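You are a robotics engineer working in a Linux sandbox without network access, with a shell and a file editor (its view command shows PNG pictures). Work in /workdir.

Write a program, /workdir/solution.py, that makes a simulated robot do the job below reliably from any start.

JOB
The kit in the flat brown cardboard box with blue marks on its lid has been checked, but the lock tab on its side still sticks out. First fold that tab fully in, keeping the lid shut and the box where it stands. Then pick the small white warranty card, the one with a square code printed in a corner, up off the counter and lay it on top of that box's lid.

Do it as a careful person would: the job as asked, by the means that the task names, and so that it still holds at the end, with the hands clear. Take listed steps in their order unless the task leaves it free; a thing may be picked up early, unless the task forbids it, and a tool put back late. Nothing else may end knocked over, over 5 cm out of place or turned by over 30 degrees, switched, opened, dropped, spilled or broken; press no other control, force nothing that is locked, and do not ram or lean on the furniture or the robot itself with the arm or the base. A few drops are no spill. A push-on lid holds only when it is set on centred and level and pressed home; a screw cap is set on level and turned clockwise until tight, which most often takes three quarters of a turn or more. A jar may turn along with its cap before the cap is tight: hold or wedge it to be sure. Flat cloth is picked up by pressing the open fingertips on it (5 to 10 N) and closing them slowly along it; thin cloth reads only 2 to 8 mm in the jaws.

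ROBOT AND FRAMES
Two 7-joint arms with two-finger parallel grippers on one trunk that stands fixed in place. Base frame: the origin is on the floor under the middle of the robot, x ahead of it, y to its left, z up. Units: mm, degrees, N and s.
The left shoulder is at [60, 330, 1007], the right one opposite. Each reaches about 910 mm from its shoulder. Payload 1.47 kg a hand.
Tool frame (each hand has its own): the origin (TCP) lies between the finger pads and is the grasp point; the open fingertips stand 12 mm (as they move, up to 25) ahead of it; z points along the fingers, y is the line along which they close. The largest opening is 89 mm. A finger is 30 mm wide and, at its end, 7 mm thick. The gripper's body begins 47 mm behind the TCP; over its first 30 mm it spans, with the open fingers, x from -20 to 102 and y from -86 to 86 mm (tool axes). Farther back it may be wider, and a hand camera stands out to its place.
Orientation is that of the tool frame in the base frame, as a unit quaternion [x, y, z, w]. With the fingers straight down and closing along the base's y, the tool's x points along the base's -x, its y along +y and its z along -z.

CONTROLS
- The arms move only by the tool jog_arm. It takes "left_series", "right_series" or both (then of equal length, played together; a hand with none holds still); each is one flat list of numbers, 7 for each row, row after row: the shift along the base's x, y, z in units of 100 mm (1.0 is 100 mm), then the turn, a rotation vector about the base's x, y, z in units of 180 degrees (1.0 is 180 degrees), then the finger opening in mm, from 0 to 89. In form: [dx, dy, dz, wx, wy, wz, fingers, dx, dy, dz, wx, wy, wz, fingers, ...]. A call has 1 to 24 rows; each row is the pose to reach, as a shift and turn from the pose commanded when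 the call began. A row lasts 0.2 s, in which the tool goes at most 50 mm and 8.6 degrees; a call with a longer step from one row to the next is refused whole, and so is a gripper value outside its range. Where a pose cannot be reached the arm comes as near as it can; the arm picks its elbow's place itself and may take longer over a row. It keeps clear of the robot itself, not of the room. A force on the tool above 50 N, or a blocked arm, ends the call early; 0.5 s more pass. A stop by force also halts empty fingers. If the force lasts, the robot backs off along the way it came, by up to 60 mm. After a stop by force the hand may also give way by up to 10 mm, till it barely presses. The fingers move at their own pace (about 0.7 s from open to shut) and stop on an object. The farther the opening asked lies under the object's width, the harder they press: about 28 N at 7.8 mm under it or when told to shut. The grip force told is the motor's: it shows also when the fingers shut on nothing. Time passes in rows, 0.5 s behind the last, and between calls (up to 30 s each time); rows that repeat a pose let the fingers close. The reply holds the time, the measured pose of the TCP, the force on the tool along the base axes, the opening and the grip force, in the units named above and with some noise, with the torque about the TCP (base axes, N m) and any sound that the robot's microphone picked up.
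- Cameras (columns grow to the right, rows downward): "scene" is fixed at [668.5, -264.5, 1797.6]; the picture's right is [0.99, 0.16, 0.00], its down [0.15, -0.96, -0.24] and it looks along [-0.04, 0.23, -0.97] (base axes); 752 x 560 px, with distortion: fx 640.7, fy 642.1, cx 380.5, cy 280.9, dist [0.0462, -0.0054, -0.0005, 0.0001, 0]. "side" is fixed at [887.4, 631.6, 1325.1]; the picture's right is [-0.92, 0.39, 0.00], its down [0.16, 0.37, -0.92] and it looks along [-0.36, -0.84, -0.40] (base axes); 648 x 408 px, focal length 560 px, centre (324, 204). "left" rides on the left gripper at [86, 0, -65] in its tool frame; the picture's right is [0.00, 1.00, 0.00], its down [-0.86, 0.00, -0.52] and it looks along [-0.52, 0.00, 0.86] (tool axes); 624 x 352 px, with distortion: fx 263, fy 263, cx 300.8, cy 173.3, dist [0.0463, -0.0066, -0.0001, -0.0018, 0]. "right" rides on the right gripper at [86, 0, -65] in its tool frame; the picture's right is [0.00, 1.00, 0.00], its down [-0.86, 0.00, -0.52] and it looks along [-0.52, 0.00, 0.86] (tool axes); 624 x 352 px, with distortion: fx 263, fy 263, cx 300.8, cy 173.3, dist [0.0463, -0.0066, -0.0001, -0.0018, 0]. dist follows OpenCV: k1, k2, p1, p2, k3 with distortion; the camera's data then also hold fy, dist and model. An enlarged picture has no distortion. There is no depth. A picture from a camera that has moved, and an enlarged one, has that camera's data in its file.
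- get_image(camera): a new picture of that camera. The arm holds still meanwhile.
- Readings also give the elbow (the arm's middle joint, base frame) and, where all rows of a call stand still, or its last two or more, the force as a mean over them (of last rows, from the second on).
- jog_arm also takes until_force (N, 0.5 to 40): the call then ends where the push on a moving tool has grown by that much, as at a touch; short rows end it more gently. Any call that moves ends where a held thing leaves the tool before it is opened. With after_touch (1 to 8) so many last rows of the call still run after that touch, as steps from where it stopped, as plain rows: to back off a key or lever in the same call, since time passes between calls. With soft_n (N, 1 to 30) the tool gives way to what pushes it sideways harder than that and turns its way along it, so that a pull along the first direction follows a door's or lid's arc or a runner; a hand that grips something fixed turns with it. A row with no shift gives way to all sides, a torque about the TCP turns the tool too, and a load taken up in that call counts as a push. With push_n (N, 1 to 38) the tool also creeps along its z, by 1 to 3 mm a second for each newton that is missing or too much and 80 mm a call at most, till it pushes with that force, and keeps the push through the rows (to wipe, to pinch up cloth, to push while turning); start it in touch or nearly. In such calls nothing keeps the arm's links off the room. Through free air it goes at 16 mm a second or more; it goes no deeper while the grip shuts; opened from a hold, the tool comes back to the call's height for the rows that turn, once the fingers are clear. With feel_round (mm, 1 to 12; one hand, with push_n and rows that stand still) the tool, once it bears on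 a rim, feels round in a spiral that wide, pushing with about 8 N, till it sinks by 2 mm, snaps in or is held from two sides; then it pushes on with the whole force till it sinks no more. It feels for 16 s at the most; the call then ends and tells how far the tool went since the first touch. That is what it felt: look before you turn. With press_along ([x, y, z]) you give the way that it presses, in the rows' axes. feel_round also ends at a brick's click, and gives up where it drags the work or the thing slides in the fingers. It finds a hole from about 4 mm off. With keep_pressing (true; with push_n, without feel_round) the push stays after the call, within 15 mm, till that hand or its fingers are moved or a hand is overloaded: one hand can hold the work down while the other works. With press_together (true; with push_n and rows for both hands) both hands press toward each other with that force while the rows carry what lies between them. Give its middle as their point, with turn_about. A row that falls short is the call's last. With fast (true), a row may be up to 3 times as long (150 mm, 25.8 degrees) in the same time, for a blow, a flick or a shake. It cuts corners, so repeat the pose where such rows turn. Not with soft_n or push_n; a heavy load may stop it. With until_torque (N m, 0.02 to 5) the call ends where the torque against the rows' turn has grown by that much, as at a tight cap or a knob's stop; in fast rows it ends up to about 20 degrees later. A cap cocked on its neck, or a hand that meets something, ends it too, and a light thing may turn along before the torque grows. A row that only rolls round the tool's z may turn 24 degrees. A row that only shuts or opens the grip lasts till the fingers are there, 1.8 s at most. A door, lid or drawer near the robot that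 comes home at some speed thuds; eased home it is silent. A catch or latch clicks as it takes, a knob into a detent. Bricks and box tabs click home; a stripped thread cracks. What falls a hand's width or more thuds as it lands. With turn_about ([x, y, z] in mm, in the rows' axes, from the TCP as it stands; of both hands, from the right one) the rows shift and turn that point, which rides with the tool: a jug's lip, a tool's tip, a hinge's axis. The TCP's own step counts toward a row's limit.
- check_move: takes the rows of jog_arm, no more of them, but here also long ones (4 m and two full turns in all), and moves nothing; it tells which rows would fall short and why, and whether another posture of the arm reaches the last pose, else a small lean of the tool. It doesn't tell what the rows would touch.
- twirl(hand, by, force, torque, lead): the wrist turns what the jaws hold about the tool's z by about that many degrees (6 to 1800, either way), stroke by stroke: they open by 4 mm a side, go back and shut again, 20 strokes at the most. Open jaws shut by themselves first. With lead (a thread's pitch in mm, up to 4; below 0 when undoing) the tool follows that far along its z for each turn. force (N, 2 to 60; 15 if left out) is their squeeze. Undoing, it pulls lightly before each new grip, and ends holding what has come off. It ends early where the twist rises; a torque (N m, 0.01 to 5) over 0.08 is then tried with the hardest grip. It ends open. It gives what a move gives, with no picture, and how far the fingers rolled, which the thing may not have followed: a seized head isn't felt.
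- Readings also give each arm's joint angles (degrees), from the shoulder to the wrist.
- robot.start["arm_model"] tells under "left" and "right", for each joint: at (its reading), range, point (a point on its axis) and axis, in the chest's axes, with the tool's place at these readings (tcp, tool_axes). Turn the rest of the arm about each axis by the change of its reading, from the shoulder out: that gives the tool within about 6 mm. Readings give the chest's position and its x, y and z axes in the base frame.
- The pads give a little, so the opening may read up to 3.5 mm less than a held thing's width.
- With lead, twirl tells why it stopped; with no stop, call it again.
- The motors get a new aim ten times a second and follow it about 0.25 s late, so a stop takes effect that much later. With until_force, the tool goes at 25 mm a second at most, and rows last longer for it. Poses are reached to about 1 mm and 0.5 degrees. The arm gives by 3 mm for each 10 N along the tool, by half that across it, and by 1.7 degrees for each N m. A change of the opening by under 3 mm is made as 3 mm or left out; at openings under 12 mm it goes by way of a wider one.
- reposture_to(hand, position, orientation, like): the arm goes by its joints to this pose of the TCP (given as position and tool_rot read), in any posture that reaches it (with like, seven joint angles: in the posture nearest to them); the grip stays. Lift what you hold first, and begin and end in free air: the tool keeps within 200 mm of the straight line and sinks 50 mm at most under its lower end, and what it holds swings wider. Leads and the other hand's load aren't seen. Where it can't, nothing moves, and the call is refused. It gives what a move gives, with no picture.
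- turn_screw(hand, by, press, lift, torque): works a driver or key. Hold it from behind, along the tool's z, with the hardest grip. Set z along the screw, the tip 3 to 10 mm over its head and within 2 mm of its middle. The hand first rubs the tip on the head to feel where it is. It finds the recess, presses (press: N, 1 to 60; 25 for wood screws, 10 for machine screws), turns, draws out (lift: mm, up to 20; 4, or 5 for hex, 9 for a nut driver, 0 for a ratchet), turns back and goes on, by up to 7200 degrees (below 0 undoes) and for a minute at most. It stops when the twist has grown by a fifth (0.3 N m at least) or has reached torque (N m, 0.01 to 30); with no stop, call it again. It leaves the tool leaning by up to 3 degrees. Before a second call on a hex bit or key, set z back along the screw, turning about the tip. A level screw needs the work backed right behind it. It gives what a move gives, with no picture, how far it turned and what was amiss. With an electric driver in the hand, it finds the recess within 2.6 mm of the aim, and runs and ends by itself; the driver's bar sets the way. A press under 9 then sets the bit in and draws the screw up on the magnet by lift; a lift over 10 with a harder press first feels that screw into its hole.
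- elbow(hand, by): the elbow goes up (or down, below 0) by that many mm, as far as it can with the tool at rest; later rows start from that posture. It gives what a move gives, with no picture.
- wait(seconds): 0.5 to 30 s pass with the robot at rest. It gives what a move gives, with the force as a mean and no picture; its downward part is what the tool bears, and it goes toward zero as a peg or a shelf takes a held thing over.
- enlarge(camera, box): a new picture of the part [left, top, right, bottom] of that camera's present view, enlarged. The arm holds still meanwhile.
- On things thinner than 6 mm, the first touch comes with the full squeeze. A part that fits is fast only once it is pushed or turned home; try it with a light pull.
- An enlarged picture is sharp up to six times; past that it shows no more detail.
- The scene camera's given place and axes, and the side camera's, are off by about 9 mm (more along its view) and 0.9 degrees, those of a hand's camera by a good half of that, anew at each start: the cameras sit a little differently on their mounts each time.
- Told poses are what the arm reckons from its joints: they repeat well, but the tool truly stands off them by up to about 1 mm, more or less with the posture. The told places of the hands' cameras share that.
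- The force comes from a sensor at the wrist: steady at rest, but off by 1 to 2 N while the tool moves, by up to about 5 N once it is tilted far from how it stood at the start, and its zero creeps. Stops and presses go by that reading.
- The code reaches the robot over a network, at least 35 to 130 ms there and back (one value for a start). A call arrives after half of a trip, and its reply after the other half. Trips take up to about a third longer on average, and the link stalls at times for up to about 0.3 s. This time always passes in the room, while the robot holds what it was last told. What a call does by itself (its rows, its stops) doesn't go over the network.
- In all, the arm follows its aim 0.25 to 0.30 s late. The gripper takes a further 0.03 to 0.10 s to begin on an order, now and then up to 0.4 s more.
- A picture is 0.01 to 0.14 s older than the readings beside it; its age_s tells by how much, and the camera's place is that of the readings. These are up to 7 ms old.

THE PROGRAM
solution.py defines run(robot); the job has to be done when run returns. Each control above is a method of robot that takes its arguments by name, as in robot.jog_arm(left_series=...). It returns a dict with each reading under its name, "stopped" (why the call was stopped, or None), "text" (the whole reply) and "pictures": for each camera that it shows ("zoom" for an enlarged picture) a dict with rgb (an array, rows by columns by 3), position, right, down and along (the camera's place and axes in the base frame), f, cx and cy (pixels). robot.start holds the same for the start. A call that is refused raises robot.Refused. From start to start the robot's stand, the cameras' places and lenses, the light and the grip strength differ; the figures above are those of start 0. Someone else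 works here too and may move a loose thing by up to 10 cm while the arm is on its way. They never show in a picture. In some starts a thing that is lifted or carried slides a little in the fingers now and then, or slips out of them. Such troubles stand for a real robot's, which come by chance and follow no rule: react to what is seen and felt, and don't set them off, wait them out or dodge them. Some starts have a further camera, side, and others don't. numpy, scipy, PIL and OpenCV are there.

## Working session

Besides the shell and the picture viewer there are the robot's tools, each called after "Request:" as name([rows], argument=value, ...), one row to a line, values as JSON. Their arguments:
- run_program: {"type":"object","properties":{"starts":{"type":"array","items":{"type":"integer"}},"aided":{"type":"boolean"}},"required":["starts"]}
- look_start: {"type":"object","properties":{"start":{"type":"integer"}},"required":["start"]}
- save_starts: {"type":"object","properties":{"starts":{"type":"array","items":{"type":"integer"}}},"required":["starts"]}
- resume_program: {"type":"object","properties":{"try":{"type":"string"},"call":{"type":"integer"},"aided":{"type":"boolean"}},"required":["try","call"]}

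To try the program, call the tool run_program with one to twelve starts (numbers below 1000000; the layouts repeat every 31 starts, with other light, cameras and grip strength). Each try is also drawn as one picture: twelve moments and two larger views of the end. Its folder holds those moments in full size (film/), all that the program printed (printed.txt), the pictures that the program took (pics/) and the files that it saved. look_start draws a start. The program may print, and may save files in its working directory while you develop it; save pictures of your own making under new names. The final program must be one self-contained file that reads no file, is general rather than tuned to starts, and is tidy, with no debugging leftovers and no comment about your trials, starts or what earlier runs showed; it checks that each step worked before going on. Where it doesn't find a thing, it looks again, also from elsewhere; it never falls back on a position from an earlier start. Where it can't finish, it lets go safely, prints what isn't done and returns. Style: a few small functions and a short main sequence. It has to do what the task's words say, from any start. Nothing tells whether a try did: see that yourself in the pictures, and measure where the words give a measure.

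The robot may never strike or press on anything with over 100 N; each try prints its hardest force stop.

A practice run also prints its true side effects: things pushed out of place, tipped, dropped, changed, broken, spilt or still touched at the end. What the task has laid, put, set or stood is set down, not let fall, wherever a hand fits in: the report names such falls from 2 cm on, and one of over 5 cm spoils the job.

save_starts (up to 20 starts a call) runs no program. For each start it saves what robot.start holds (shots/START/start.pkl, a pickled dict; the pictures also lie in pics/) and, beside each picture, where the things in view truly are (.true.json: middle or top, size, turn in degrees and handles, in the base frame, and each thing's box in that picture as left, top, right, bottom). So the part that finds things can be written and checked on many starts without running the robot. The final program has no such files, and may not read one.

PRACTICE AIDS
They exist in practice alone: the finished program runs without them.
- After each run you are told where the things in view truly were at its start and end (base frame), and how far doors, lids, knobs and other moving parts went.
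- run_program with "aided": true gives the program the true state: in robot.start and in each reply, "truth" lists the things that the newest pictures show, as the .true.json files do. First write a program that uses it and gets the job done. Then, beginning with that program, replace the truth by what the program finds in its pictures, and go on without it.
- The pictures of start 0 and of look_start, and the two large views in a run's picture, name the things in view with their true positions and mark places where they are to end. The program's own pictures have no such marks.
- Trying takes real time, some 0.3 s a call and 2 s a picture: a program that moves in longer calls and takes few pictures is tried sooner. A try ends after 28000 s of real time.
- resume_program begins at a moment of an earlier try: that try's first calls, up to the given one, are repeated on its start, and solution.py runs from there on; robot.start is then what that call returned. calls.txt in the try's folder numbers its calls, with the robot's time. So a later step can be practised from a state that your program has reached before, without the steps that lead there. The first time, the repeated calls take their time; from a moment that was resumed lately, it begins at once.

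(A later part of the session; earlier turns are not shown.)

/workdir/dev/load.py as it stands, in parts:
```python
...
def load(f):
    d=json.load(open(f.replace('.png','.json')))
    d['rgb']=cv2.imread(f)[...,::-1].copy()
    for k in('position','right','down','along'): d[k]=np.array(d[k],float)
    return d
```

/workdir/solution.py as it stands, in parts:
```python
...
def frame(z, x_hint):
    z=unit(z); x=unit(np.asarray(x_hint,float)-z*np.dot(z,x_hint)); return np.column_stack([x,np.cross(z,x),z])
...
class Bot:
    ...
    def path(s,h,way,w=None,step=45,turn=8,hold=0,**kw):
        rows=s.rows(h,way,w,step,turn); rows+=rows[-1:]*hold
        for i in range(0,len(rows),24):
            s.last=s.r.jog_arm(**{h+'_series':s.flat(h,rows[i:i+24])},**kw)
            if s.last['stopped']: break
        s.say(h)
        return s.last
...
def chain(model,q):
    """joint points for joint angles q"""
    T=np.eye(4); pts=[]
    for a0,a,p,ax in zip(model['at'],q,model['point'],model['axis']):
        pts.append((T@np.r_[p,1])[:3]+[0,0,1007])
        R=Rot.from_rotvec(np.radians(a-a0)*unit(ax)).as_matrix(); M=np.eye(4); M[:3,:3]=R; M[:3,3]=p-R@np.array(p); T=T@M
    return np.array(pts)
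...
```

```bash
cd /workdir; cat > dev/main.py <<'E'
"""Fold the box's lock tab in, then lay the warranty card on the box's lid.

Lengths are in mm, angles in degrees, forces in N, places in the base frame.
"""
from collections import namedtuple

import cv2
import numpy as np
from scipy.spatial.transform import Rotation

AHEAD, LEFT, UP = np.eye(3)

TIP = 24.3                          # shut fingertips ahead of the TCP
WRIST = 247                         # wrist joint behind the TCP
CAMERA = np.array([86, 0, -65])     # hand camera in the tool frame
REACH = 675                         # shoulder to wrist, arm almost straight
OPEN = 89

LID = np.array([209.0, 162.0])
BOX_HEIGHT = 70
TAB_WIDTH = 50
HINGE = (87, 33)                    # tab's hinge: out from the lid's middle, and below it
CARD = np.array([105.0, 75.0])
PINCH_INSET = 18                    # card's middle stays this far inside the counter's edge

# A level rectangle: middle, directions of its long and short sides, and how badly it fitted.
Patch = namedtuple("Patch", "centre along across misfit")
# A point on a straight border, and the level direction square to it.
Border = namedtuple("Border", "point normal")


class Setback(Exception):
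    """A step did not work."""


# ---------------------------------------------------------------- pictures

def lens(pic):
    matrix = np.array([[pic["f"], 0, pic["cx"]], [0, pic.get("fy", pic["f"]), pic["cy"]], [0, 0, 1]])
    return matrix, np.array(pic.get("dist", np.zeros(5)), float), np.array([pic["right"], pic["down"], pic["along"]])


def pixels(pic, points):
    matrix, dist, axes = lens(pic)
    local = (np.reshape(points, (-1, 3)) - pic["position"]) @ axes.T
    flat = cv2.projectPoints(local, np.zeros(3), np.zeros(3), matrix, dist)[0]
    return flat.reshape(np.shape(points)[:-1] + (2,))


def plan_view(pic, origin, direction, rows, columns):
    """Resample a picture on a level grid whose rows advance along `direction`."""
    grid = origin + np.outer(rows, direction)[:, None] + np.outer(columns, np.cross(UP, direction))
    return cv2.remap(pic["rgb"].astype(np.float32), pixels(pic, grid).astype(np.float32), None,
                     cv2.INTER_LINEAR, borderValue=(np.nan,) * 3)


def face(pic, patch, size):
    rows, columns = (np.arange(-0.46 * side, 0.46 * side, 1.5) for side in size)
    return np.nan_to_num(plan_view(pic, patch.centre, patch.along, rows, columns))


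def corners(patch, size):
    signs = np.array([[1, 1], [1, -1], [-1, -1], [-1, 1]])
    return patch.centre + signs * size / 2 @ [patch.along, patch.across]


def brownness(rgb):
    return rgb @ np.float32([0.5, 0.5, -0.5])


def fit_rectangle(pic, outline, size):
    """Take an outline for a level rectangle; its known size gives its distance."""
    matrix, dist, axes = lens(pic)
    flat = cv2.undistortPoints(outline.astype(float), matrix, dist)[:, 0]
    rays = np.c_[flat, np.ones(len(flat))] @ axes
    if rays[:, 2].max() > -0.2:
        return None
    points = rays / -rays[:, 2:] * 1000
    middle, (first, second), angle = cv2.minAreaRect(points[:, :2].astype(np.float32))
    along = turned(AHEAD, angle if first > second else angle + 90)
    normals = np.array([along, np.cross(UP, along), -along, -np.cross(UP, along)])
    offsets = (points - [*middle, 0]) @ normals.T
    nearest = np.argmax(offsets - offsets.max(0), axis=1)
    if len(set(nearest)) < 4:
        return None
    sides = np.array([np.median(offsets[nearest == k, k]) for k in range(4)])
    seen = np.maximum(sides[:2] + sides[2:], 1)
    scale = np.sqrt(size.prod() / seen.prod())
    centre = pic["position"] + ([*middle, -1000] + sides @ normals / 2) * scale
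    misfit = np.abs((offsets - sides).max(1)).mean() * scale + np.abs(seen * scale - size).max() / 4
    return Patch(centre, normals[0], normals[1], misfit)


def rectangles(pic, measure, levels, size):
    """Fit every region that stands out in `measure` at any of the levels."""
    image = measure(cv2.GaussianBlur(pic["rgb"].astype(np.float32), (0, 0), 0.8))
    for level in levels:
        mask = cv2.morphologyEx((image > level).astype(np.uint8), cv2.MORPH_OPEN, np.ones((3, 3)))
        for outline in cv2.findContours(mask, cv2.RETR_LIST, cv2.CHAIN_APPROX_NONE)[0]:
            if cv2.contourArea(outline, oriented=True) < -500 and (patch := fit_rectangle(pic, outline, size)):
                yield patch


def find_box(pic):
    """The brown lid with blue marks."""
    def marked(patch):
        rgb = face(pic, patch, LID)
        warmth = rgb[..., 0] - rgb[..., 2]
        return np.median(warmth) > 5 and np.mean(warmth < 0.5 * np.median(warmth)) > 0.01

    found = [patch for patch in rectangles(pic, brownness, range(30, 180, 8), LID)
             if patch.misfit < 7 and 550 < patch.centre[2] < 1150 and marked(patch)]
    return min(found, key=lambda patch: patch.misfit, default=None)


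def find_card(pic, height):
    """The white card at about that height; one with a dark code in a corner comes first."""
    def coded(patch):
        grey = cv2.blur(face(pic, patch, CARD).mean(-1), (9, 9))
        darkest = np.divide(np.unravel_index(grey.argmin(), grey.shape), grey.shape)
        return grey.min() < 0.93 * np.median(grey) and np.abs(darkest - 0.5).min() > 0.15

    slack = 0.15 * (pic["position"][2] - height)
    found = [patch for patch in rectangles(pic, lambda rgb: rgb.min(-1), range(70, 250, 12), CARD)
             if patch.misfit < 3 and abs(patch.centre[2] - height) < slack]
    return min(found, key=lambda patch: patch.misfit - 2 * coded(patch), default=None)


def long_side(box, side):
    """Hinge-high middle of the box's long wall on the robot's left (+1) or right (-1)."""
    out = box.across * np.copysign(1, box.across[1] * side)
    return Border(box.centre + out * HINGE[0] - UP * HINGE[1], out)


def find_tab(pic, box, side):
    """The hinge of a tab that sticks out of that wall, found by the tab's straight outer rim."""
    wall = long_side(box, side)
    columns = np.arange(-LID[0] / 2, LID[0] / 2)
    strip = brownness(plan_view(pic, wall.point, wall.normal, np.arange(10, 46), columns))
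    strip = cv2.blur(strip, (3, 3)) / np.median(brownness(face(pic, box, LID)))
    rim = cv2.blur(np.clip(np.nan_to_num(strip[:-6] - strip[6:]) / 0.2, -1, 1), (TAB_WIDTH, 1))
    if rim.max() < 0.6:
        return None
    return Border(wall.point + np.cross(UP, wall.normal) * columns[rim.max(0).argmax()], wall.normal)


def find_edge(pic, point):
    """The counter's front edge near a point on it: the sharpest long step up from the dark floor."""
    rows = np.arange(-420.0, 60)
    best, edge = 0.3, None
    for heading in range(-20, 21, 2):
        inward = turned(AHEAD, heading)
        blue = np.log(plan_view(pic, point, inward, rows, np.arange(-110, 110, 2))[..., 2] + 20)
        steps = np.median(np.nan_to_num(blue[5:] - blue[:-5]), axis=1)
        if steps.max() > best:
            best, edge = steps.max(), Border(point + inward * (rows[steps.argmax()] + 2.5), inward)
    return edge


# ---------------------------------------------------------------- hands

def turned(vector, angle):
    return Rotation.from_euler("z", angle, degrees=True).apply(vector)


def bearing(vector):
    return np.degrees(np.arctan2(vector[1], vector[0]))


class Hand:
    """One arm, steered by the tip of its shut fingers."""

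    def __init__(self, robot, name, readings):
        self.robot, self.name, self.readings = robot, name, readings
        self.side = 1 if name == "left" else -1
        self.opening = OPEN

    def read(self, what):
        return np.array(self.readings[f"{self.name}_{what}"], float)

    @property
    def aim(self):
        return Rotation.from_quat(self.read("tool_rot"))

    @property
    def tip(self):
        return self.read("position") + self.aim.apply(UP * TIP)

    @property
    def holding(self):
        return self.opening == 0 and 0.6 < self.read("width") < 5

    def pointing(self, heading, tilt, spin=90):
        """Fingers tilted from straight down toward a heading; spin 0 has the camera on top, 90 outboard."""
        return Rotation.from_euler("ZYZ", [heading, 180 - tilt, 180 - self.side * spin], degrees=True)

    def spare_reach(self, tip, aim):
        return REACH - np.linalg.norm(tip - aim.apply(UP * (TIP + WRIST)) - [60, 330 * self.side, 1007])

    def call(self, control, **arguments):
        try:
            reply = getattr(self.robot, control)(**arguments)
        except self.robot.Refused as why:
            raise Setback(f"{control} was refused: {why}") from None
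        self.readings.update(reply)
        return reply

    def jog(self, tip, aim=None, opening=None, step=45, turn=8, rest=0, **options):
        """Go straight to a pose; returns why the move was cut short, if it was."""
        self.opening = self.opening if opening is None else opening
        start, first = self.tip, self.aim
        twist = ((first if aim is None else aim) * first.inv()).as_rotvec()
        count = int(max(np.linalg.norm(tip - start) / step, np.degrees(np.linalg.norm(twist)) / turn)) + 1
        shares = np.minimum(np.arange(1, count + rest + 1) / count, 1)
        for part in np.array_split(shares, (len(shares) + 23) // 24):
            aims = Rotation.from_rotvec(np.outer(part, twist)) * first
            places = start + np.outer(part, tip - start) - aims.apply(UP * TIP)
            rows = np.c_[(places - self.read("position")) / 100, (aims * self.aim.inv()).as_rotvec() / np.pi,
                         np.full(len(part), self.opening)]
            if stopped := self.call("jog_arm", **{f"{self.name}_series": rows.ravel().tolist()}, **options)["stopped"]:
                return stopped
        return None

    def move(self, tip, aim=None, **options):
        """A jog that has to arrive."""
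        stopped = self.jog(tip, aim, **options)
        if stopped or np.linalg.norm(self.tip - tip) > 12:
            raise Setback(f"the {self.name} hand did not arrive: {stopped or 'out of reach'}")

    def feel(self, tip, force=2, step=3):
        """Creep toward a point; tells whether something was met on the way."""
        return bool(self.jog(tip, step=step, until_force=force))

    def swing(self, tip, heading, tilt, spin=90):
        """A long move through free air that leaves the arm in an easy posture."""
        aim = self.pointing(heading, tilt, spin)
        self.call("reposture_to", hand=self.name, position=(tip - aim.apply(UP * TIP)).tolist(),
                  orientation=aim.as_quat().tolist(), like=[0, 20, 0, 100, 0, 60 - tilt, spin])

    def press(self, point, aim, force):
        """Touch a surface near `point` from above; returns the options that keep up that force on it."""
        self.move(point + UP * 30, aim, opening=0, rest=3)
        offset = self.read("force")[2]
        if not self.feel(point - UP * 35):
            raise Setback("no surface under the fingers")
        return {"push_n": float(max(1, force + offset)), "press_along": [0, 0, -1]}

    def park(self):
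        """Back out of the work, rise, and wait in front of the shoulder with open fingers."""
        home = np.array([400, 280 * self.side, 1100])
        if np.linalg.norm(self.tip - home) < 10:
            return
        if self.tip[2] < 1000:
            self.jog(self.tip - self.aim.apply(UP * 60))
            self.jog(np.r_[self.tip[:2], 1030])
        self.jog(home, opening=OPEN)
        self.swing(home, 0, 10, spin=0)

    def picture(self, camera=None):
        camera = camera or self.name
        return self.call("get_image", camera=camera)["pictures"][camera]

    def close_up(self, pic, points):
        """Enlarge the part of this hand's picture round the points; it is also exposed for that part."""
        spots = pixels(pic, points)
        box = np.clip([spots.min(0) - 30, spots.max(0) + 30], 0, pic["rgb"].shape[1::-1])
        return self.call("enlarge", camera=self.name, box=box.astype(int).ravel().tolist())["pictures"]["zoom"]

    def look_from(self, place, heading, tilt, spin):
        """Take a picture with the camera at that place, or as near to it as is easily reached."""
        aim = self.pointing(heading, tilt, spin)
        tip = place + aim.apply(UP * TIP - CAMERA)
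        while self.spare_reach(tip, aim) < 55 and tip[0] > 400:
            tip = tip - AHEAD * 10
        self.move(np.r_[self.tip[:2], max(self.tip[2], tip[2] - 60)])
        self.swing(tip, heading, tilt, spin)
        self.move(tip, opening=OPEN, rest=2)
        return self.picture()


# ---------------------------------------------------------------- looking

def search(hands, find, name):
    """Find a thing with the scene camera, or else with the hands' cameras from several places."""
    for hand in hands:
        hand.park()
    if found := find(hands[0].picture("scene")):
        return found
    for sideways in (0, 200, 400):
        for hand in hands:
            found = find(hand.look_from(np.array([680, sideways * hand.side, 1230]), 0, 45, 0))
            hand.park()
            if found:
                return found
    raise Setback(f"{name} is not to be seen")


def view_box(hand, hands, box):
    """Measure the box from right above the wall on that hand's side; returns it with the close-up."""
    for _ in range(4):
        wall = long_side(box, hand.side)
        pic = hand.look_from(wall.point + UP * 345, -27 * hand.side, 38, 0)
        zoom = hand.close_up(pic, corners(find_box(pic) or box, LID + 50))
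        seen = find_box(zoom)
        if seen and np.linalg.norm((long_side(seen, hand.side).point - pic["position"]) @ wall.normal) < 35:
            return seen, zoom
        box = seen or search(hands, find_box, "the box")
    raise Setback("no clear view of the box")


def view_card(hand, card):
    """Measure the card and the counter's edge in one picture."""
    for offset in ([-80, 130 * hand.side, 270], [-130, 90 * hand.side, 310]):
        pic = hand.look_from(card.centre + offset, 0, 20, 90)
        if (seen := find_card(pic, card.centre[2])) and (edge := find_edge(pic, seen.centre)):
            return seen, edge
    raise Setback("no clear view of the card and the counter's edge")


# ---------------------------------------------------------------- the tab

def locate_tab(hands):
    """Returns the box, its tab's hinge and the hand on that side."""
    box = search(hands, find_box, "the box")
    for hand in hands * 2:
        box, pic = view_box(hand, hands, box)
        if tab := find_tab(pic, box, hand.side):
            return box, tab, hand
        hand.park()
    raise Setback("the tab is not to be seen")


def hold_lid(hand, box, force):
    """Pin the light box down by its lid; returns the lid's height."""
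    heading = -20 * hand.side
    hand.swing(box.centre + UP * 120, heading, 35)
    pressing = hand.press(box.centre, hand.aim, force)
    height = hand.tip[2] - 3
    hand.move(hand.tip, rest=5, keep_pressing=True, **pressing)
    return height


def sweep_tab(hand, tab, force):
    """Get under the tab, lift it round its hinge and push it home; tells whether it got there."""
    hinge, out = tab
    aside = np.cross(out, UP) * hand.side * (TAB_WIDTH + 8)
    hand.move(hinge + aside + out * 45 + UP * 40, opening=0)
    hand.move(hinge + aside + out * 25 + UP * 10)
    if not hand.feel(hinge + aside - out * 15 + UP * 10, step=2):
        raise Setback("the box's wall is not where it was seen")
    hinge = hinge + out * ((hand.tip - hinge) @ out - 3)
    hand.move(hinge + aside + out * 48 + UP * 10)
    hand.move(hinge + out * 48 - UP * 5)
    hand.feel(hinge + out * 48 - UP * 36)
    low = hand.tip[2] - hinge[2] + 1.5
    hand.move(hinge + out * 48 + UP * low)
    for gap, height in ((22, low), (23, -4), (22, 6), (19, 12), (16, 15)):
        if hand.feel(hinge + out * gap + UP * height, force, step=4):
            return False
    hand.feel(hinge + out * 2 + UP * 15, force, step=1.5)
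    return (hand.tip - hinge) @ out < 14


def fold_tab(hands):
    """Fold the tab in, harder at each try; returns the box, at the height at which its lid was felt."""
    box, tab, folder = locate_tab(hands)
    holder = hands[folder is hands[0]]
    for force in (2.5, 4, 7, 12):
        home = False
        try:
            folder.swing(tab.point + tab.normal * 100 + UP * 120, bearing(-tab.normal), 58, spin=-90)
            height = hold_lid(holder, box, 3 + 1.6 * force)
            home = sweep_tab(folder, Border(np.r_[tab.point[:2], height - HINGE[1]], tab.normal), force)
        except Setback as why:
            print("Folding:", why)
        folder.jog(folder.tip + tab.normal * 30)
        holder.jog(holder.tip + UP * 60)
        holder.park()
        folder.jog(folder.tip + tab.normal * 50 + UP * 80)
        box, pic = view_box(folder, hands, box)
        still_out = find_tab(pic, box, folder.side)
        if home and not still_out:
            return box._replace(centre=np.r_[box.centre[:2], height])
        tab = still_out or tab
    raise Setback("the tab does not stay in")


# ---------------------------------------------------------------- the card

def drag(hand, card, goal, turn=0):
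    """Slide and turn the card under the shut fingertips; returns the height of what it lies on."""
    # The hand leans outboard all the way, which keeps it off the box.
    heading = -hand.side * (5 + max(0, hand.side * turn))
    aim = hand.pointing(heading, 48)
    grip = AHEAD * np.clip(hand.spare_reach(card.centre, aim), -28, 15)
    hand.move(card.centre + grip + UP * 110, aim, opening=0)
    pressing = hand.press(card.centre + grip, aim, 4)
    level = hand.tip[2]
    hand.move(np.r_[(goal + turned(grip, turn))[:2], level], hand.pointing(heading + turn, 48),
              step=10, turn=4, **pressing)
    hand.move(hand.tip + UP * 50)
    return level - 4.5


def slide_to_edge(hand, card, box):
    """Bring the card to the counter's edge, clear of the box, with one short end jutting out."""
    top = None
    for _ in range(7):
        card, edge = view_card(hand, card)
        outboard = np.cross(UP, edge.normal) * hand.side
        crowding = ((corners(box, LID) - edge.point) @ outboard).max() + 140
        inset = (card.centre - edge.point) @ edge.normal
        turn = (bearing(edge.normal) - bearing(card.along) + 90) % 180 - 90
        if top and abs(inset - PINCH_INSET) < 7 and abs(turn) < 12 and crowding < 25:
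            return Border(np.r_[edge.point[:2], top], edge.normal)
        last_stroke = inset < 120 and abs(turn) < 36
        goal = edge.point + outboard * max(0, crowding) + edge.normal * (PINCH_INSET if last_stroke else 80)
        top = drag(hand, card, goal, turn if abs(turn) < 36 else np.clip(turn / 2, -36, 36))
        card = card._replace(centre=np.r_[goal[:2], top])
    raise Setback("the card does not slide to the edge")


def pinch(hand, edge):
    """Take the card's jutting end by its faces and bring it in over the counter."""
    point, inward = edge
    heading = bearing(inward)
    hand.move(point - inward * 62 + UP * 100, hand.pointing(heading, 60), opening=34)
    hand.move(point - inward * 62 + UP, hand.pointing(heading, 76))
    if not hand.feel(point + inward * 25 + UP, step=4):
        raise Setback("the counter's edge is not where it was seen")
    hand.move(hand.tip - inward * 10)
    hand.move(hand.tip, opening=0, rest=3)
    if not hand.holding:
        raise Setback("the fingers missed the card")
    hand.move(hand.tip + inward * 30 + UP * 28, step=12)


def lay(hand, spot):
    """Lower the card until it lies with its middle on the spot, and slip the lower finger out."""
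    heading = -20 * hand.side
    forward = turned(AHEAD, heading)
    hand.move(np.r_[hand.tip[:2] + [50, 0], spot[2] + 60], hand.pointing(heading, 68), step=25)
    hand.move(spot - forward * 20 + UP * 60, step=25)
    hand.move(spot - forward * 24 + UP * 32, step=10)
    hand.move(spot - forward * 30 + UP * 20, hand.pointing(heading, 42), step=10, turn=5)
    if not hand.feel(spot - forward * 30 - UP * 12, step=2):
        raise Setback("nothing under the card")
    hand.move(hand.tip + UP * 2 + hand.aim.apply(LEFT * 8 * -hand.side))
    hand.move(hand.tip, opening=16, rest=2)
    hand.move(hand.tip - forward * 45, step=6)


def overhang(points, box):
    """How far the points lie outside the lid's outline at most; negative inside."""
    return (np.abs((points - box.centre) @ np.transpose([box.along, box.across])) - LID / 2).max()


def place_card(hands, box):
    """Carry the card to the lid, until a look from above shows it lying there."""
    height = box.centre[2]
    for _ in range(6):
        try:
            hands[1].park()
            box, pic = view_box(hands[0], hands, box)
            card = find_card(pic, height)
            if card and overhang(corners(card, CARD), box) < 0:
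                return
            card = search(hands, lambda pic: find_card(pic, height - BOX_HEIGHT / 2), "the card")
            hand = hands[bool(card.centre[1] < box.centre[1])]
            pinch(hand, slide_to_edge(hand, card, box))
            lay(hand, np.r_[box.centre[:2], height])
        except Setback as why:
            print("Placing:", why)
    raise Setback("the card does not lie on the lid")


def run(robot):
    readings = dict(robot.start)
    hands = [Hand(robot, name, readings) for name in ("left", "right")]
    undone = "folding the tab and laying the card"
    try:
        box = fold_tab(hands)
        undone = "laying the card"
        place_card(hands, box)
        print("Done: the tab is in and the card lies on the lid.")
    except Setback as why:
        print(f"Not done: {undone}, as {why}.")
    for hand in hands:
        hand.park()
E
cat > dev/dbg.py <<'E'


# ======== development harness ========
_run = run
def run(robot):
    import sys
    log = open("log.txt", "w")
    np.set_printoptions(precision=1, suppress=True, linewidth=200)
    def P(*a): print(*a, file=log, flush=True)
    seen = {}
    class Proxy:
        start = robot.start; Refused = robot.Refused; n = 0
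        def __getattr__(s, k):
            def f(**a):
                s.n += 1
                fr = sys._getframe(1); chain = []
                while fr and fr.f_code.co_name != "run":
                    chain.append(f"{fr.f_code.co_name}:{fr.f_lineno}"); fr = fr.f_back
                try: r = getattr(robot, k)(**a)
                except robot.Refused as e:
                    P(s.n, "REFUSED", k, e); raise
                h = "left" if ("left_series" in a or a.get("hand") == "left") else "right"
                if k in ("jog_arm", "reposture_to"):
                    tip = np.array(r[h + "_position"]) + Rotation.from_quat(r[h + "_tool_rot"]).apply(UP * TIP)
                    ex = [x[:60] for x in r["text"].split("\n") if not x.startswith(("left", "right", "chest", "time_s", "truth"))]
                    P(s.n, r["time_s"], h[0], "<".join(c for c in chain[1:4] if not c.startswith(("jog","move"))), tip, "F", r[h + "_force"], "w", r[h + "_width"], np.round(r[h + "_joint angles"]).astype(int), ex or "")
                else: P(s.n, k, a)
                tr = r.get("truth") or []
                for t in (tr if isinstance(tr, list) else tr["things"]):
                    if t["name"] in ("warranty card", "box lid", "lock tab") and k in ("get_image", "enlarge"):
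                        P("      TRUE", t["name"], {q: t[q] for q in ("centre", "now", "pivot") if q in t})
                return r
            return f
    g = globals()
    for name in ("find_box", "find_card", "find_tab", "find_edge"):
        def wrap(fn, name=name):
            def w(*a):
                r = fn(*a)
                P("   ", name, r and (r[0], round(float(bearing(r[1])), 1), round(float(r[3]), 1) if len(r) > 2 else ""))
                return r
            return w
        g[name] = wrap(g[name])
    _run(Proxy())
E
cat dev/main.py dev/dbg.py > solution.py; python3 - <<'E'
import sys; sys.path.insert(0,'dev')
import main as M, lib0, numpy as np, pickle, glob, json, time
np.set_printoptions(precision=2,suppress=True)
for nm in('left','right'):
    h=M.Hand(None,nm,{})
    for spin,roll in((0,180),(90,90*h.side),(-90,-90*h.side)):
        print(nm,spin,np.abs(h.pointing(20,40,spin).as_matrix()-lib0.pointing(20,40,roll)).max())
    print('upper finger',h.pointing(0,42).apply(M.LEFT*-h.side))
for f in sorted(glob.glob('shots/*/start.pkl')):
    d=pickle.load(open(f,'rb')); pic=d['pictures']['scene']; t=time.time()
    b=M.find_box(pic); c=M.find_card(pic,870-35)
    print(f.split('/')[1],b and (b.centre.round(),round(b.misfit,1)),c and (c.centre.round(),round(c.misfit,1)),round(time.time()-t,2))
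E
```

```text
left 0 3.3306690738754696e-16
left 90 3.3306690738754696e-16
left -90 4.440892098500626e-16
upper finger [-0.74 -0.   -0.67]
right 0 3.3306690738754696e-16
right 90 4.440892098500626e-16
right -90 3.3306690738754696e-16
upper finger [-0.74 -0.   -0.67]
0 (array([734., -63., 893.]), np.float64(1.1)) (array([ 888., -306.,  800.]), np.float64(0.4)) 0.23
1 (array([669., -39., 901.]), np.float64(1.2)) (array([ 819., -312.,  784.]), np.float64(0.4)) 0.21
10 (array([682., -28., 866.]), np.float64(1.0)) (array([ 830., -288.,  767.]), np.float64(0.2)) 0.14
100 (array([708., -78., 896.]), np.float64(1.8)) (array([ 856., -325.,  809.]), np.float64(0.3)) 0.18
11 (array([804., -77., 931.]), np.float64(2.3)) (array([ 951., -316.,  826.]), np.float64(0.4)) 0.18
12 (array([734., -73., 890.]), np.float64(1.5)) (array([ 888., -323.,  829.]), np.float64(0.4)) 0.16
1234 (array([685., -46., 873.]), np.float64(1.2)) (array([ 832., -302.,  796.]), np.float64(0.3)) 0.1
13 (array([696., -52., 908.]), np.float64(1.0)) (array([ 844., -296.,  819.]), np.float64(0.4)) 0.2
14 (array([777., -57., 877.]), np.float64(0.8)) (array([ 931., -305.,  804.]), np.float64(0.3)) 0.13
15 (array([733., -45., 874.]), np.float64(0.9)) (array([ 891., -295.,  773.]), np.float64(0.5)) 0.16
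16 (array([680., -63., 902.]), np.float64(2.7)) (array([ 828., -307.,  807.]), np.float64(0.4)) 0.19
17 (array([778., -65., 865.]), np.float64(1.1)) (array([ 931., -314.,  777.]), np.float64(0.5)) 0.18
18 (array([735., -57., 877.]), np.float64(1.2)) (array([ 884., -307.,  799.]), np.float64(0.4)) 0.17
19 (array([691., -63., 885.]), np.float64(1.1)) (array([ 840., -316.,  817.]), np.float64(0.3)) 0.13
2 (array([800., -60., 917.]), np.float64(0.9)) (array([ 951., -311.,  832.]), np.float64(0.3)) 0.21
20 (array([782., -45., 880.]), np.float64(1.0)) (array([ 933., -298.,  795.]), np.float64(0.4)) 0.13
21 (array([761., -71., 866.]), np.float64(1.0)) (array([ 916., -321.,  789.]), np.float64(0.5)) 0.16
22 (array([695., -55., 889.]), np.float64(1.2)) (array([ 835., -309.,  789.]), np.float64(0.3)) 0.15
23 (array([783., -53., 905.]), np.float64(1.4)) (array([ 923., -307.,  785.]), np.float64(0.4)) 0.17
24 (array([756., -81., 902.]), np.float64(1.3)) (array([ 909., -330.,  821.]), np.float64(0.3)) 0.15
25 (array([699., -46., 882.]), np.float64(1.0)) (array([ 851., -298.,  801.]), np.float64(0.3)) 0.12
26 (array([803., -51., 883.]), np.float64(0.8)) (array([ 951., -307.,  799.]), np.float64(0.4)) 0.15
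27 (array([738., -44., 880.]), np.float64(1.4)) (array([ 886., -295.,  790.]), np.float64(0.3)) 0.13
28 (array([688., -49., 867.]), np.float64(0.7)) (array([ 844., -302.,  781.]), np.float64(0.3)) 0.14
29 (array([781., -44., 883.]), np.float64(1.4)) (array([ 934., -291.,  792.]), np.float64(0.4)) 0.18
3 (array([725., -57., 878.]), np.float64(0.6)) (array([ 878., -313.,  788.]), np.float64(0.3)) 0.19
30 (array([767., -49., 897.]), np.float64(0.9)) (array([ 916., -298.,  829.]), np.float64(0.3)) 0.15
31 (array([727., -44., 876.]), np.float64(2.2)) (array([ 877., -291.,  778.]), np.float64(0.4)) 0.16
32 (array([695., -40., 889.]), np.float64(0.9)) (array([ 849., -296.,  789.]), np.float64(0.4)) 0.14
4 (array([702., -53., 890.]), np.float64(1.7)) (array([ 845., -305.,  791.]), np.float64(0.3)) 0.15
5 (array([796., -33., 887.]), np.float64(0.9)) (array([ 950., -286.,  795.]), np.float64(0.3)) 0.14
6 (array([747., -49., 902.]), np.float64(0.9)) (array([ 892., -307.,  815.]), np.float64(0.4)) 0.15
62 (array([735., -56., 883.]), np.float64(0.8)) (array([ 884., -313.,  799.]), np.float64(0.4)) 0.14
7 (array([696., -52., 900.]), np.float64(2.0)) (array([ 849., -294.,  802.]), np.float64(0.4)) 0.15
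8 (array([808., -55., 928.]), np.float64(1.2)) (array([ 950., -308.,  837.]), np.float64(0.3)) 0.18
9 (array([738., -61., 896.]), np.float64(1.4)) (array([ 881., -312.,  797.]), np.float64(0.4)) 0.13
99999 (array([720., -46., 868.]), np.float64(2.6)) (array([ 873., -307.,  762.]), np.float64(0.4)) 0.12
```

```bash
cd /workdir; sed -i 's/hand.aim.apply(LEFT \* 8 \* -hand.side)/hand.aim.apply(LEFT * 8 * hand.side)/' dev/main.py; cat dev/main.py dev/dbg.py > solution.py
```

```text
(no output)
```

Request:
run_program(starts=[0,1,2], aided=true)

```text
start 0: the program ran to its end; ended at 149 s after 95 calls; force stops 0; side effects: none; picture: runs/012_start0/film.png
truly, at the start (base frame, mm): lock tab middle [669.0, 33.0, 838.0], turned to 90.0 degrees (shut 0.0, open 150.0); warranty card middle [890.0, -300.0, 800.0], its own corners [[833.0, -270.0, 800.0], [880.0, -364.0, 800.0], [947.0, -330.0, 800.0], [900.0, -236.0, 800.0]], 100% lying open; box lid middle [737.0, -48.0, 870.0], turned to -0.0 degrees (shut 0.0, open 125.0); tuck flap middle [697.0, 25.0, 844.0], turned to 0.5 degrees (shut -17.0, open 90.0); right dust flap middle [652.0, -98.0, 844.0], turned to 0.6 degrees (shut -11.0, open 85.0)
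truly, at the end (base frame, mm): lock tab middle [676.0, 17.0, 855.0], turned to 0.0 degrees (shut 0.0, open 150.0); warranty card middle [749.0, -40.0, 874.0], its own corners [[712.0, -93.0, 874.0], [811.0, -58.0, 877.0], [785.0, 13.0, 876.0], [687.0, -23.0, 874.0]], 100% lying open; box lid middle [736.0, -47.0, 870.0], turned to -0.0 degrees (shut 0.0, open 125.0); right dust flap middle [651.0, -97.0, 844.0], turned to 0.6 degrees (shut -11.0, open 85.0); pen cap middle [701.0, 303.0, 805.0], turned -28.0 degrees
truly, parts that move: lock tab turns from 0 (shut) to 150 (open) degrees: 90 at the start, 0 to 90 on the way, 0 at the end; box lid turns from 0 (shut) to 125 (open) degrees: -0 at the start, -0 to -0 on the way, -0 at the end; tuck flap turns from -17 (shut) to 90 (open) degrees: 0.5 at the start, 0.5 to 0.5 on the way, 0.5 at the end; right dust flap turns from -11 (shut) to 85 (open) degrees: 0.6 at the start, 0.6 to 0.6 on the way, 0.6 at the end; left dust flap turns from -11 (shut) to 85 (open) degrees: 0.6 at the start, 0.6 to 0.6 on the way, 0.6 at the end; mouse main button slides from 0 (shut) to 1 (open) mm: -0 at the start, -0 to -0 on the way, -0 at the end; mouse menu button slides from 0 (shut) to 1 (open) mm: -0 at the start, -0 to -0 on the way, -0 at the end; scroll wheel turns from 0 (shut) to 360 (open) degrees: -0 at the start, -0 to -0 on the way, -0 at the end
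Done: the tab is in and the card lies on the lid.

start 1: the program ran to its end; ended at 209 s after 125 calls; force stops 0; side effects: none; picture: runs/012_start1/film.png
truly, at the start (base frame, mm): lock tab middle [619.0, 33.0, 838.0], turned to 90.0 degrees (shut 0.0, open 150.0); warranty card middle [840.0, -300.0, 800.0], its own corners [[783.0, -270.0, 800.0], [830.0, -364.0, 800.0], [897.0, -330.0, 800.0], [850.0, -236.0, 800.0]], 100% lying open; box lid middle [687.0, -48.0, 870.0], turned to -0.0 degrees (shut 0.0, open 125.0); right dust flap middle [602.0, -98.0, 844.0], turned to 0.6 degrees (shut -11.0, open 85.0); steel mug middle [664.0, 467.0, 838.0], turned -29.0 degrees; clip jaw middle [730.0, 813.0, 841.0], turned to -0.0 degrees (shut 0.0, open 42.0); order form middle [787.0, 627.0, 857.0], its own corners [[676.0, 771.0, 857.0], [689.0, 474.0, 851.0], [898.0, 483.0, 856.0], [886.0, 780.0, 857.0]], 100% lying open; invoice pad middle [752.0, 672.0, 803.0], turned -88.0 degrees; binder clip middle [733.0, 813.0, 832.0], turned -82.0 degrees; order form middle [800.0, 640.0, 856.0], its own corners [[703.0, 794.0, 857.0], [688.0, 497.0, 851.0], [897.0, 486.0, 854.0], [913.0, 782.0, 857.0]], 100% lying open; tuck flap middle [647.0, 25.0, 844.0], turned to 0.5 degrees (shut -17.0, open 90.0); cardboard box middle [688.0, -45.0, 839.0], turned -149.0 degrees; manila envelope middle [792.0, 682.0, 809.0], turned -71.0 degrees; folder cover middle [796.0, 690.0, 815.0], turned to -0.0 degrees (shut 0.0, open 178.0); order folder middle [796.0, 690.0, 813.0], turned -69.0 degrees; price list middle [808.0, 690.0, 818.0], turned -68.0 degrees
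truly, at the end (base frame, mm): lock tab middle [627.0, 18.0, 855.0], turned to -0.0 degrees (shut 0.0, open 150.0); warranty card middle [692.0, -37.0, 872.0], its own corners [[656.0, -91.0, 868.0], [754.0, -54.0, 876.0], [728.0, 16.0, 875.0], [630.0, -21.0, 867.0]], 100% lying open; box lid middle [687.0, -46.0, 870.0], turned to -0.0 degrees (shut 0.0, open 125.0); pen cap middle [651.0, 303.0, 805.0], turned -28.0 degrees; steel mug middle [664.0, 467.0, 838.0], turned -29.0 degrees; ballpoint pen middle [677.0, 252.0, 804.0], turned -26.0 degrees; delivery note middle [692.0, 293.0, 800.0], its own corners [[595.0, 373.0, 800.0], [648.0, 175.0, 800.0], [789.0, 213.0, 800.0], [736.0, 411.0, 800.0]], 100% lying open
truly, parts that move: lock tab turns from 0 (shut) to 150 (open) degrees: 90 at the start, 0 to 90 on the way, -0 at the end; box lid turns from 0 (shut) to 125 (open) degrees: -0 at the start, -0 to -0 on the way, -0 at the end; right dust flap turns from -11 (shut) to 85 (open) degrees: 0.6 at the start, 0.6 to 0.6 on the way, 0.6 at the end; clip jaw turns from 0 (shut) to 42 (open) degrees: -0 at the start, -0 to -0 on the way, -0 at the end; tuck flap turns from -17 (shut) to 90 (open) degrees: 0.5 at the start, 0.5 to 0.5 on the way, 0.5 at the end; folder cover turns from 0 (shut) to 178 (open) degrees: -0 at the start, -0 to -0 on the way, -0 at the end; left dust flap turns from -11 (shut) to 85 (open) degrees: 0.6 at the start, 0.6 to 0.6 on the way, 0.6 at the end; mouse main button slides from 0 (shut) to 1 (open) mm: -0 at the start, -0 to -0 on the way, -0 at the end
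Done: the tab is in and the card lies on the lid.

start 2: the program ran to its end; ended at 164 s after 95 calls; force stops 0; side effects: none; picture: runs/012_start2/film.png
truly, at the start (base frame, mm): lock tab middle [719.0, 33.0, 838.0], turned to 90.0 degrees (shut 0.0, open 150.0); warranty card middle [940.0, -300.0, 800.0], its own corners [[883.0, -270.0, 800.0], [930.0, -364.0, 800.0], [997.0, -330.0, 800.0], [950.0, -236.0, 800.0]], 100% lying open; box lid middle [787.0, -48.0, 870.0], turned to -0.0 degrees (shut 0.0, open 125.0); right dust flap middle [702.0, -98.0, 844.0], turned to 0.6 degrees (shut -11.0, open 85.0); bag of steel fittings middle [743.0, -80.0, 819.0]
truly, at the end (base frame, mm): lock tab middle [726.0, 17.0, 855.0], turned to 0.0 degrees (shut 0.0, open 150.0); warranty card middle [793.0, -37.0, 872.0], its own corners [[756.0, -89.0, 872.0], [855.0, -55.0, 876.0], [831.0, 16.0, 876.0], [732.0, -18.0, 868.0]], 100% lying open; box lid middle [787.0, -47.0, 870.0], turned to -0.0 degrees (shut 0.0, open 125.0)
truly, parts that move: lock tab turns from 0 (shut) to 150 (open) degrees: 90 at the start, 0 to 90 on the way, 0 at the end; box lid turns from 0 (shut) to 125 (open) degrees: -0 at the start, -0 to -0 on the way, -0 at the end; right dust flap turns from -11 (shut) to 85 (open) degrees: 0.6 at the start, 0.6 to 0.6 on the way, 0.6 at the end; tuck flap turns from -17 (shut) to 90 (open) degrees: 0.5 at the start, 0.5 to 0.5 on the way, 0.5 at the end; left dust flap turns from -11 (shut) to 85 (open) degrees: 0.6 at the start, 0.6 to 0.6 on the way, 0.6 at the end; mouse main button slides from 0 (shut) to 1 (open) mm: -0 at the start, -0 to -0 on the way, -0 at the end; mouse menu button slides from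 0 (shut) to 1 (open) mm: -0 at the start, -0 to -0 on the way, -0 at the end; scroll wheel turns from 0 (shut) to 360 (open) degrees: -0 at the start, -0 to -0 on the way, -0 at the end
Done: the tab is in and the card lies on the lid.
```

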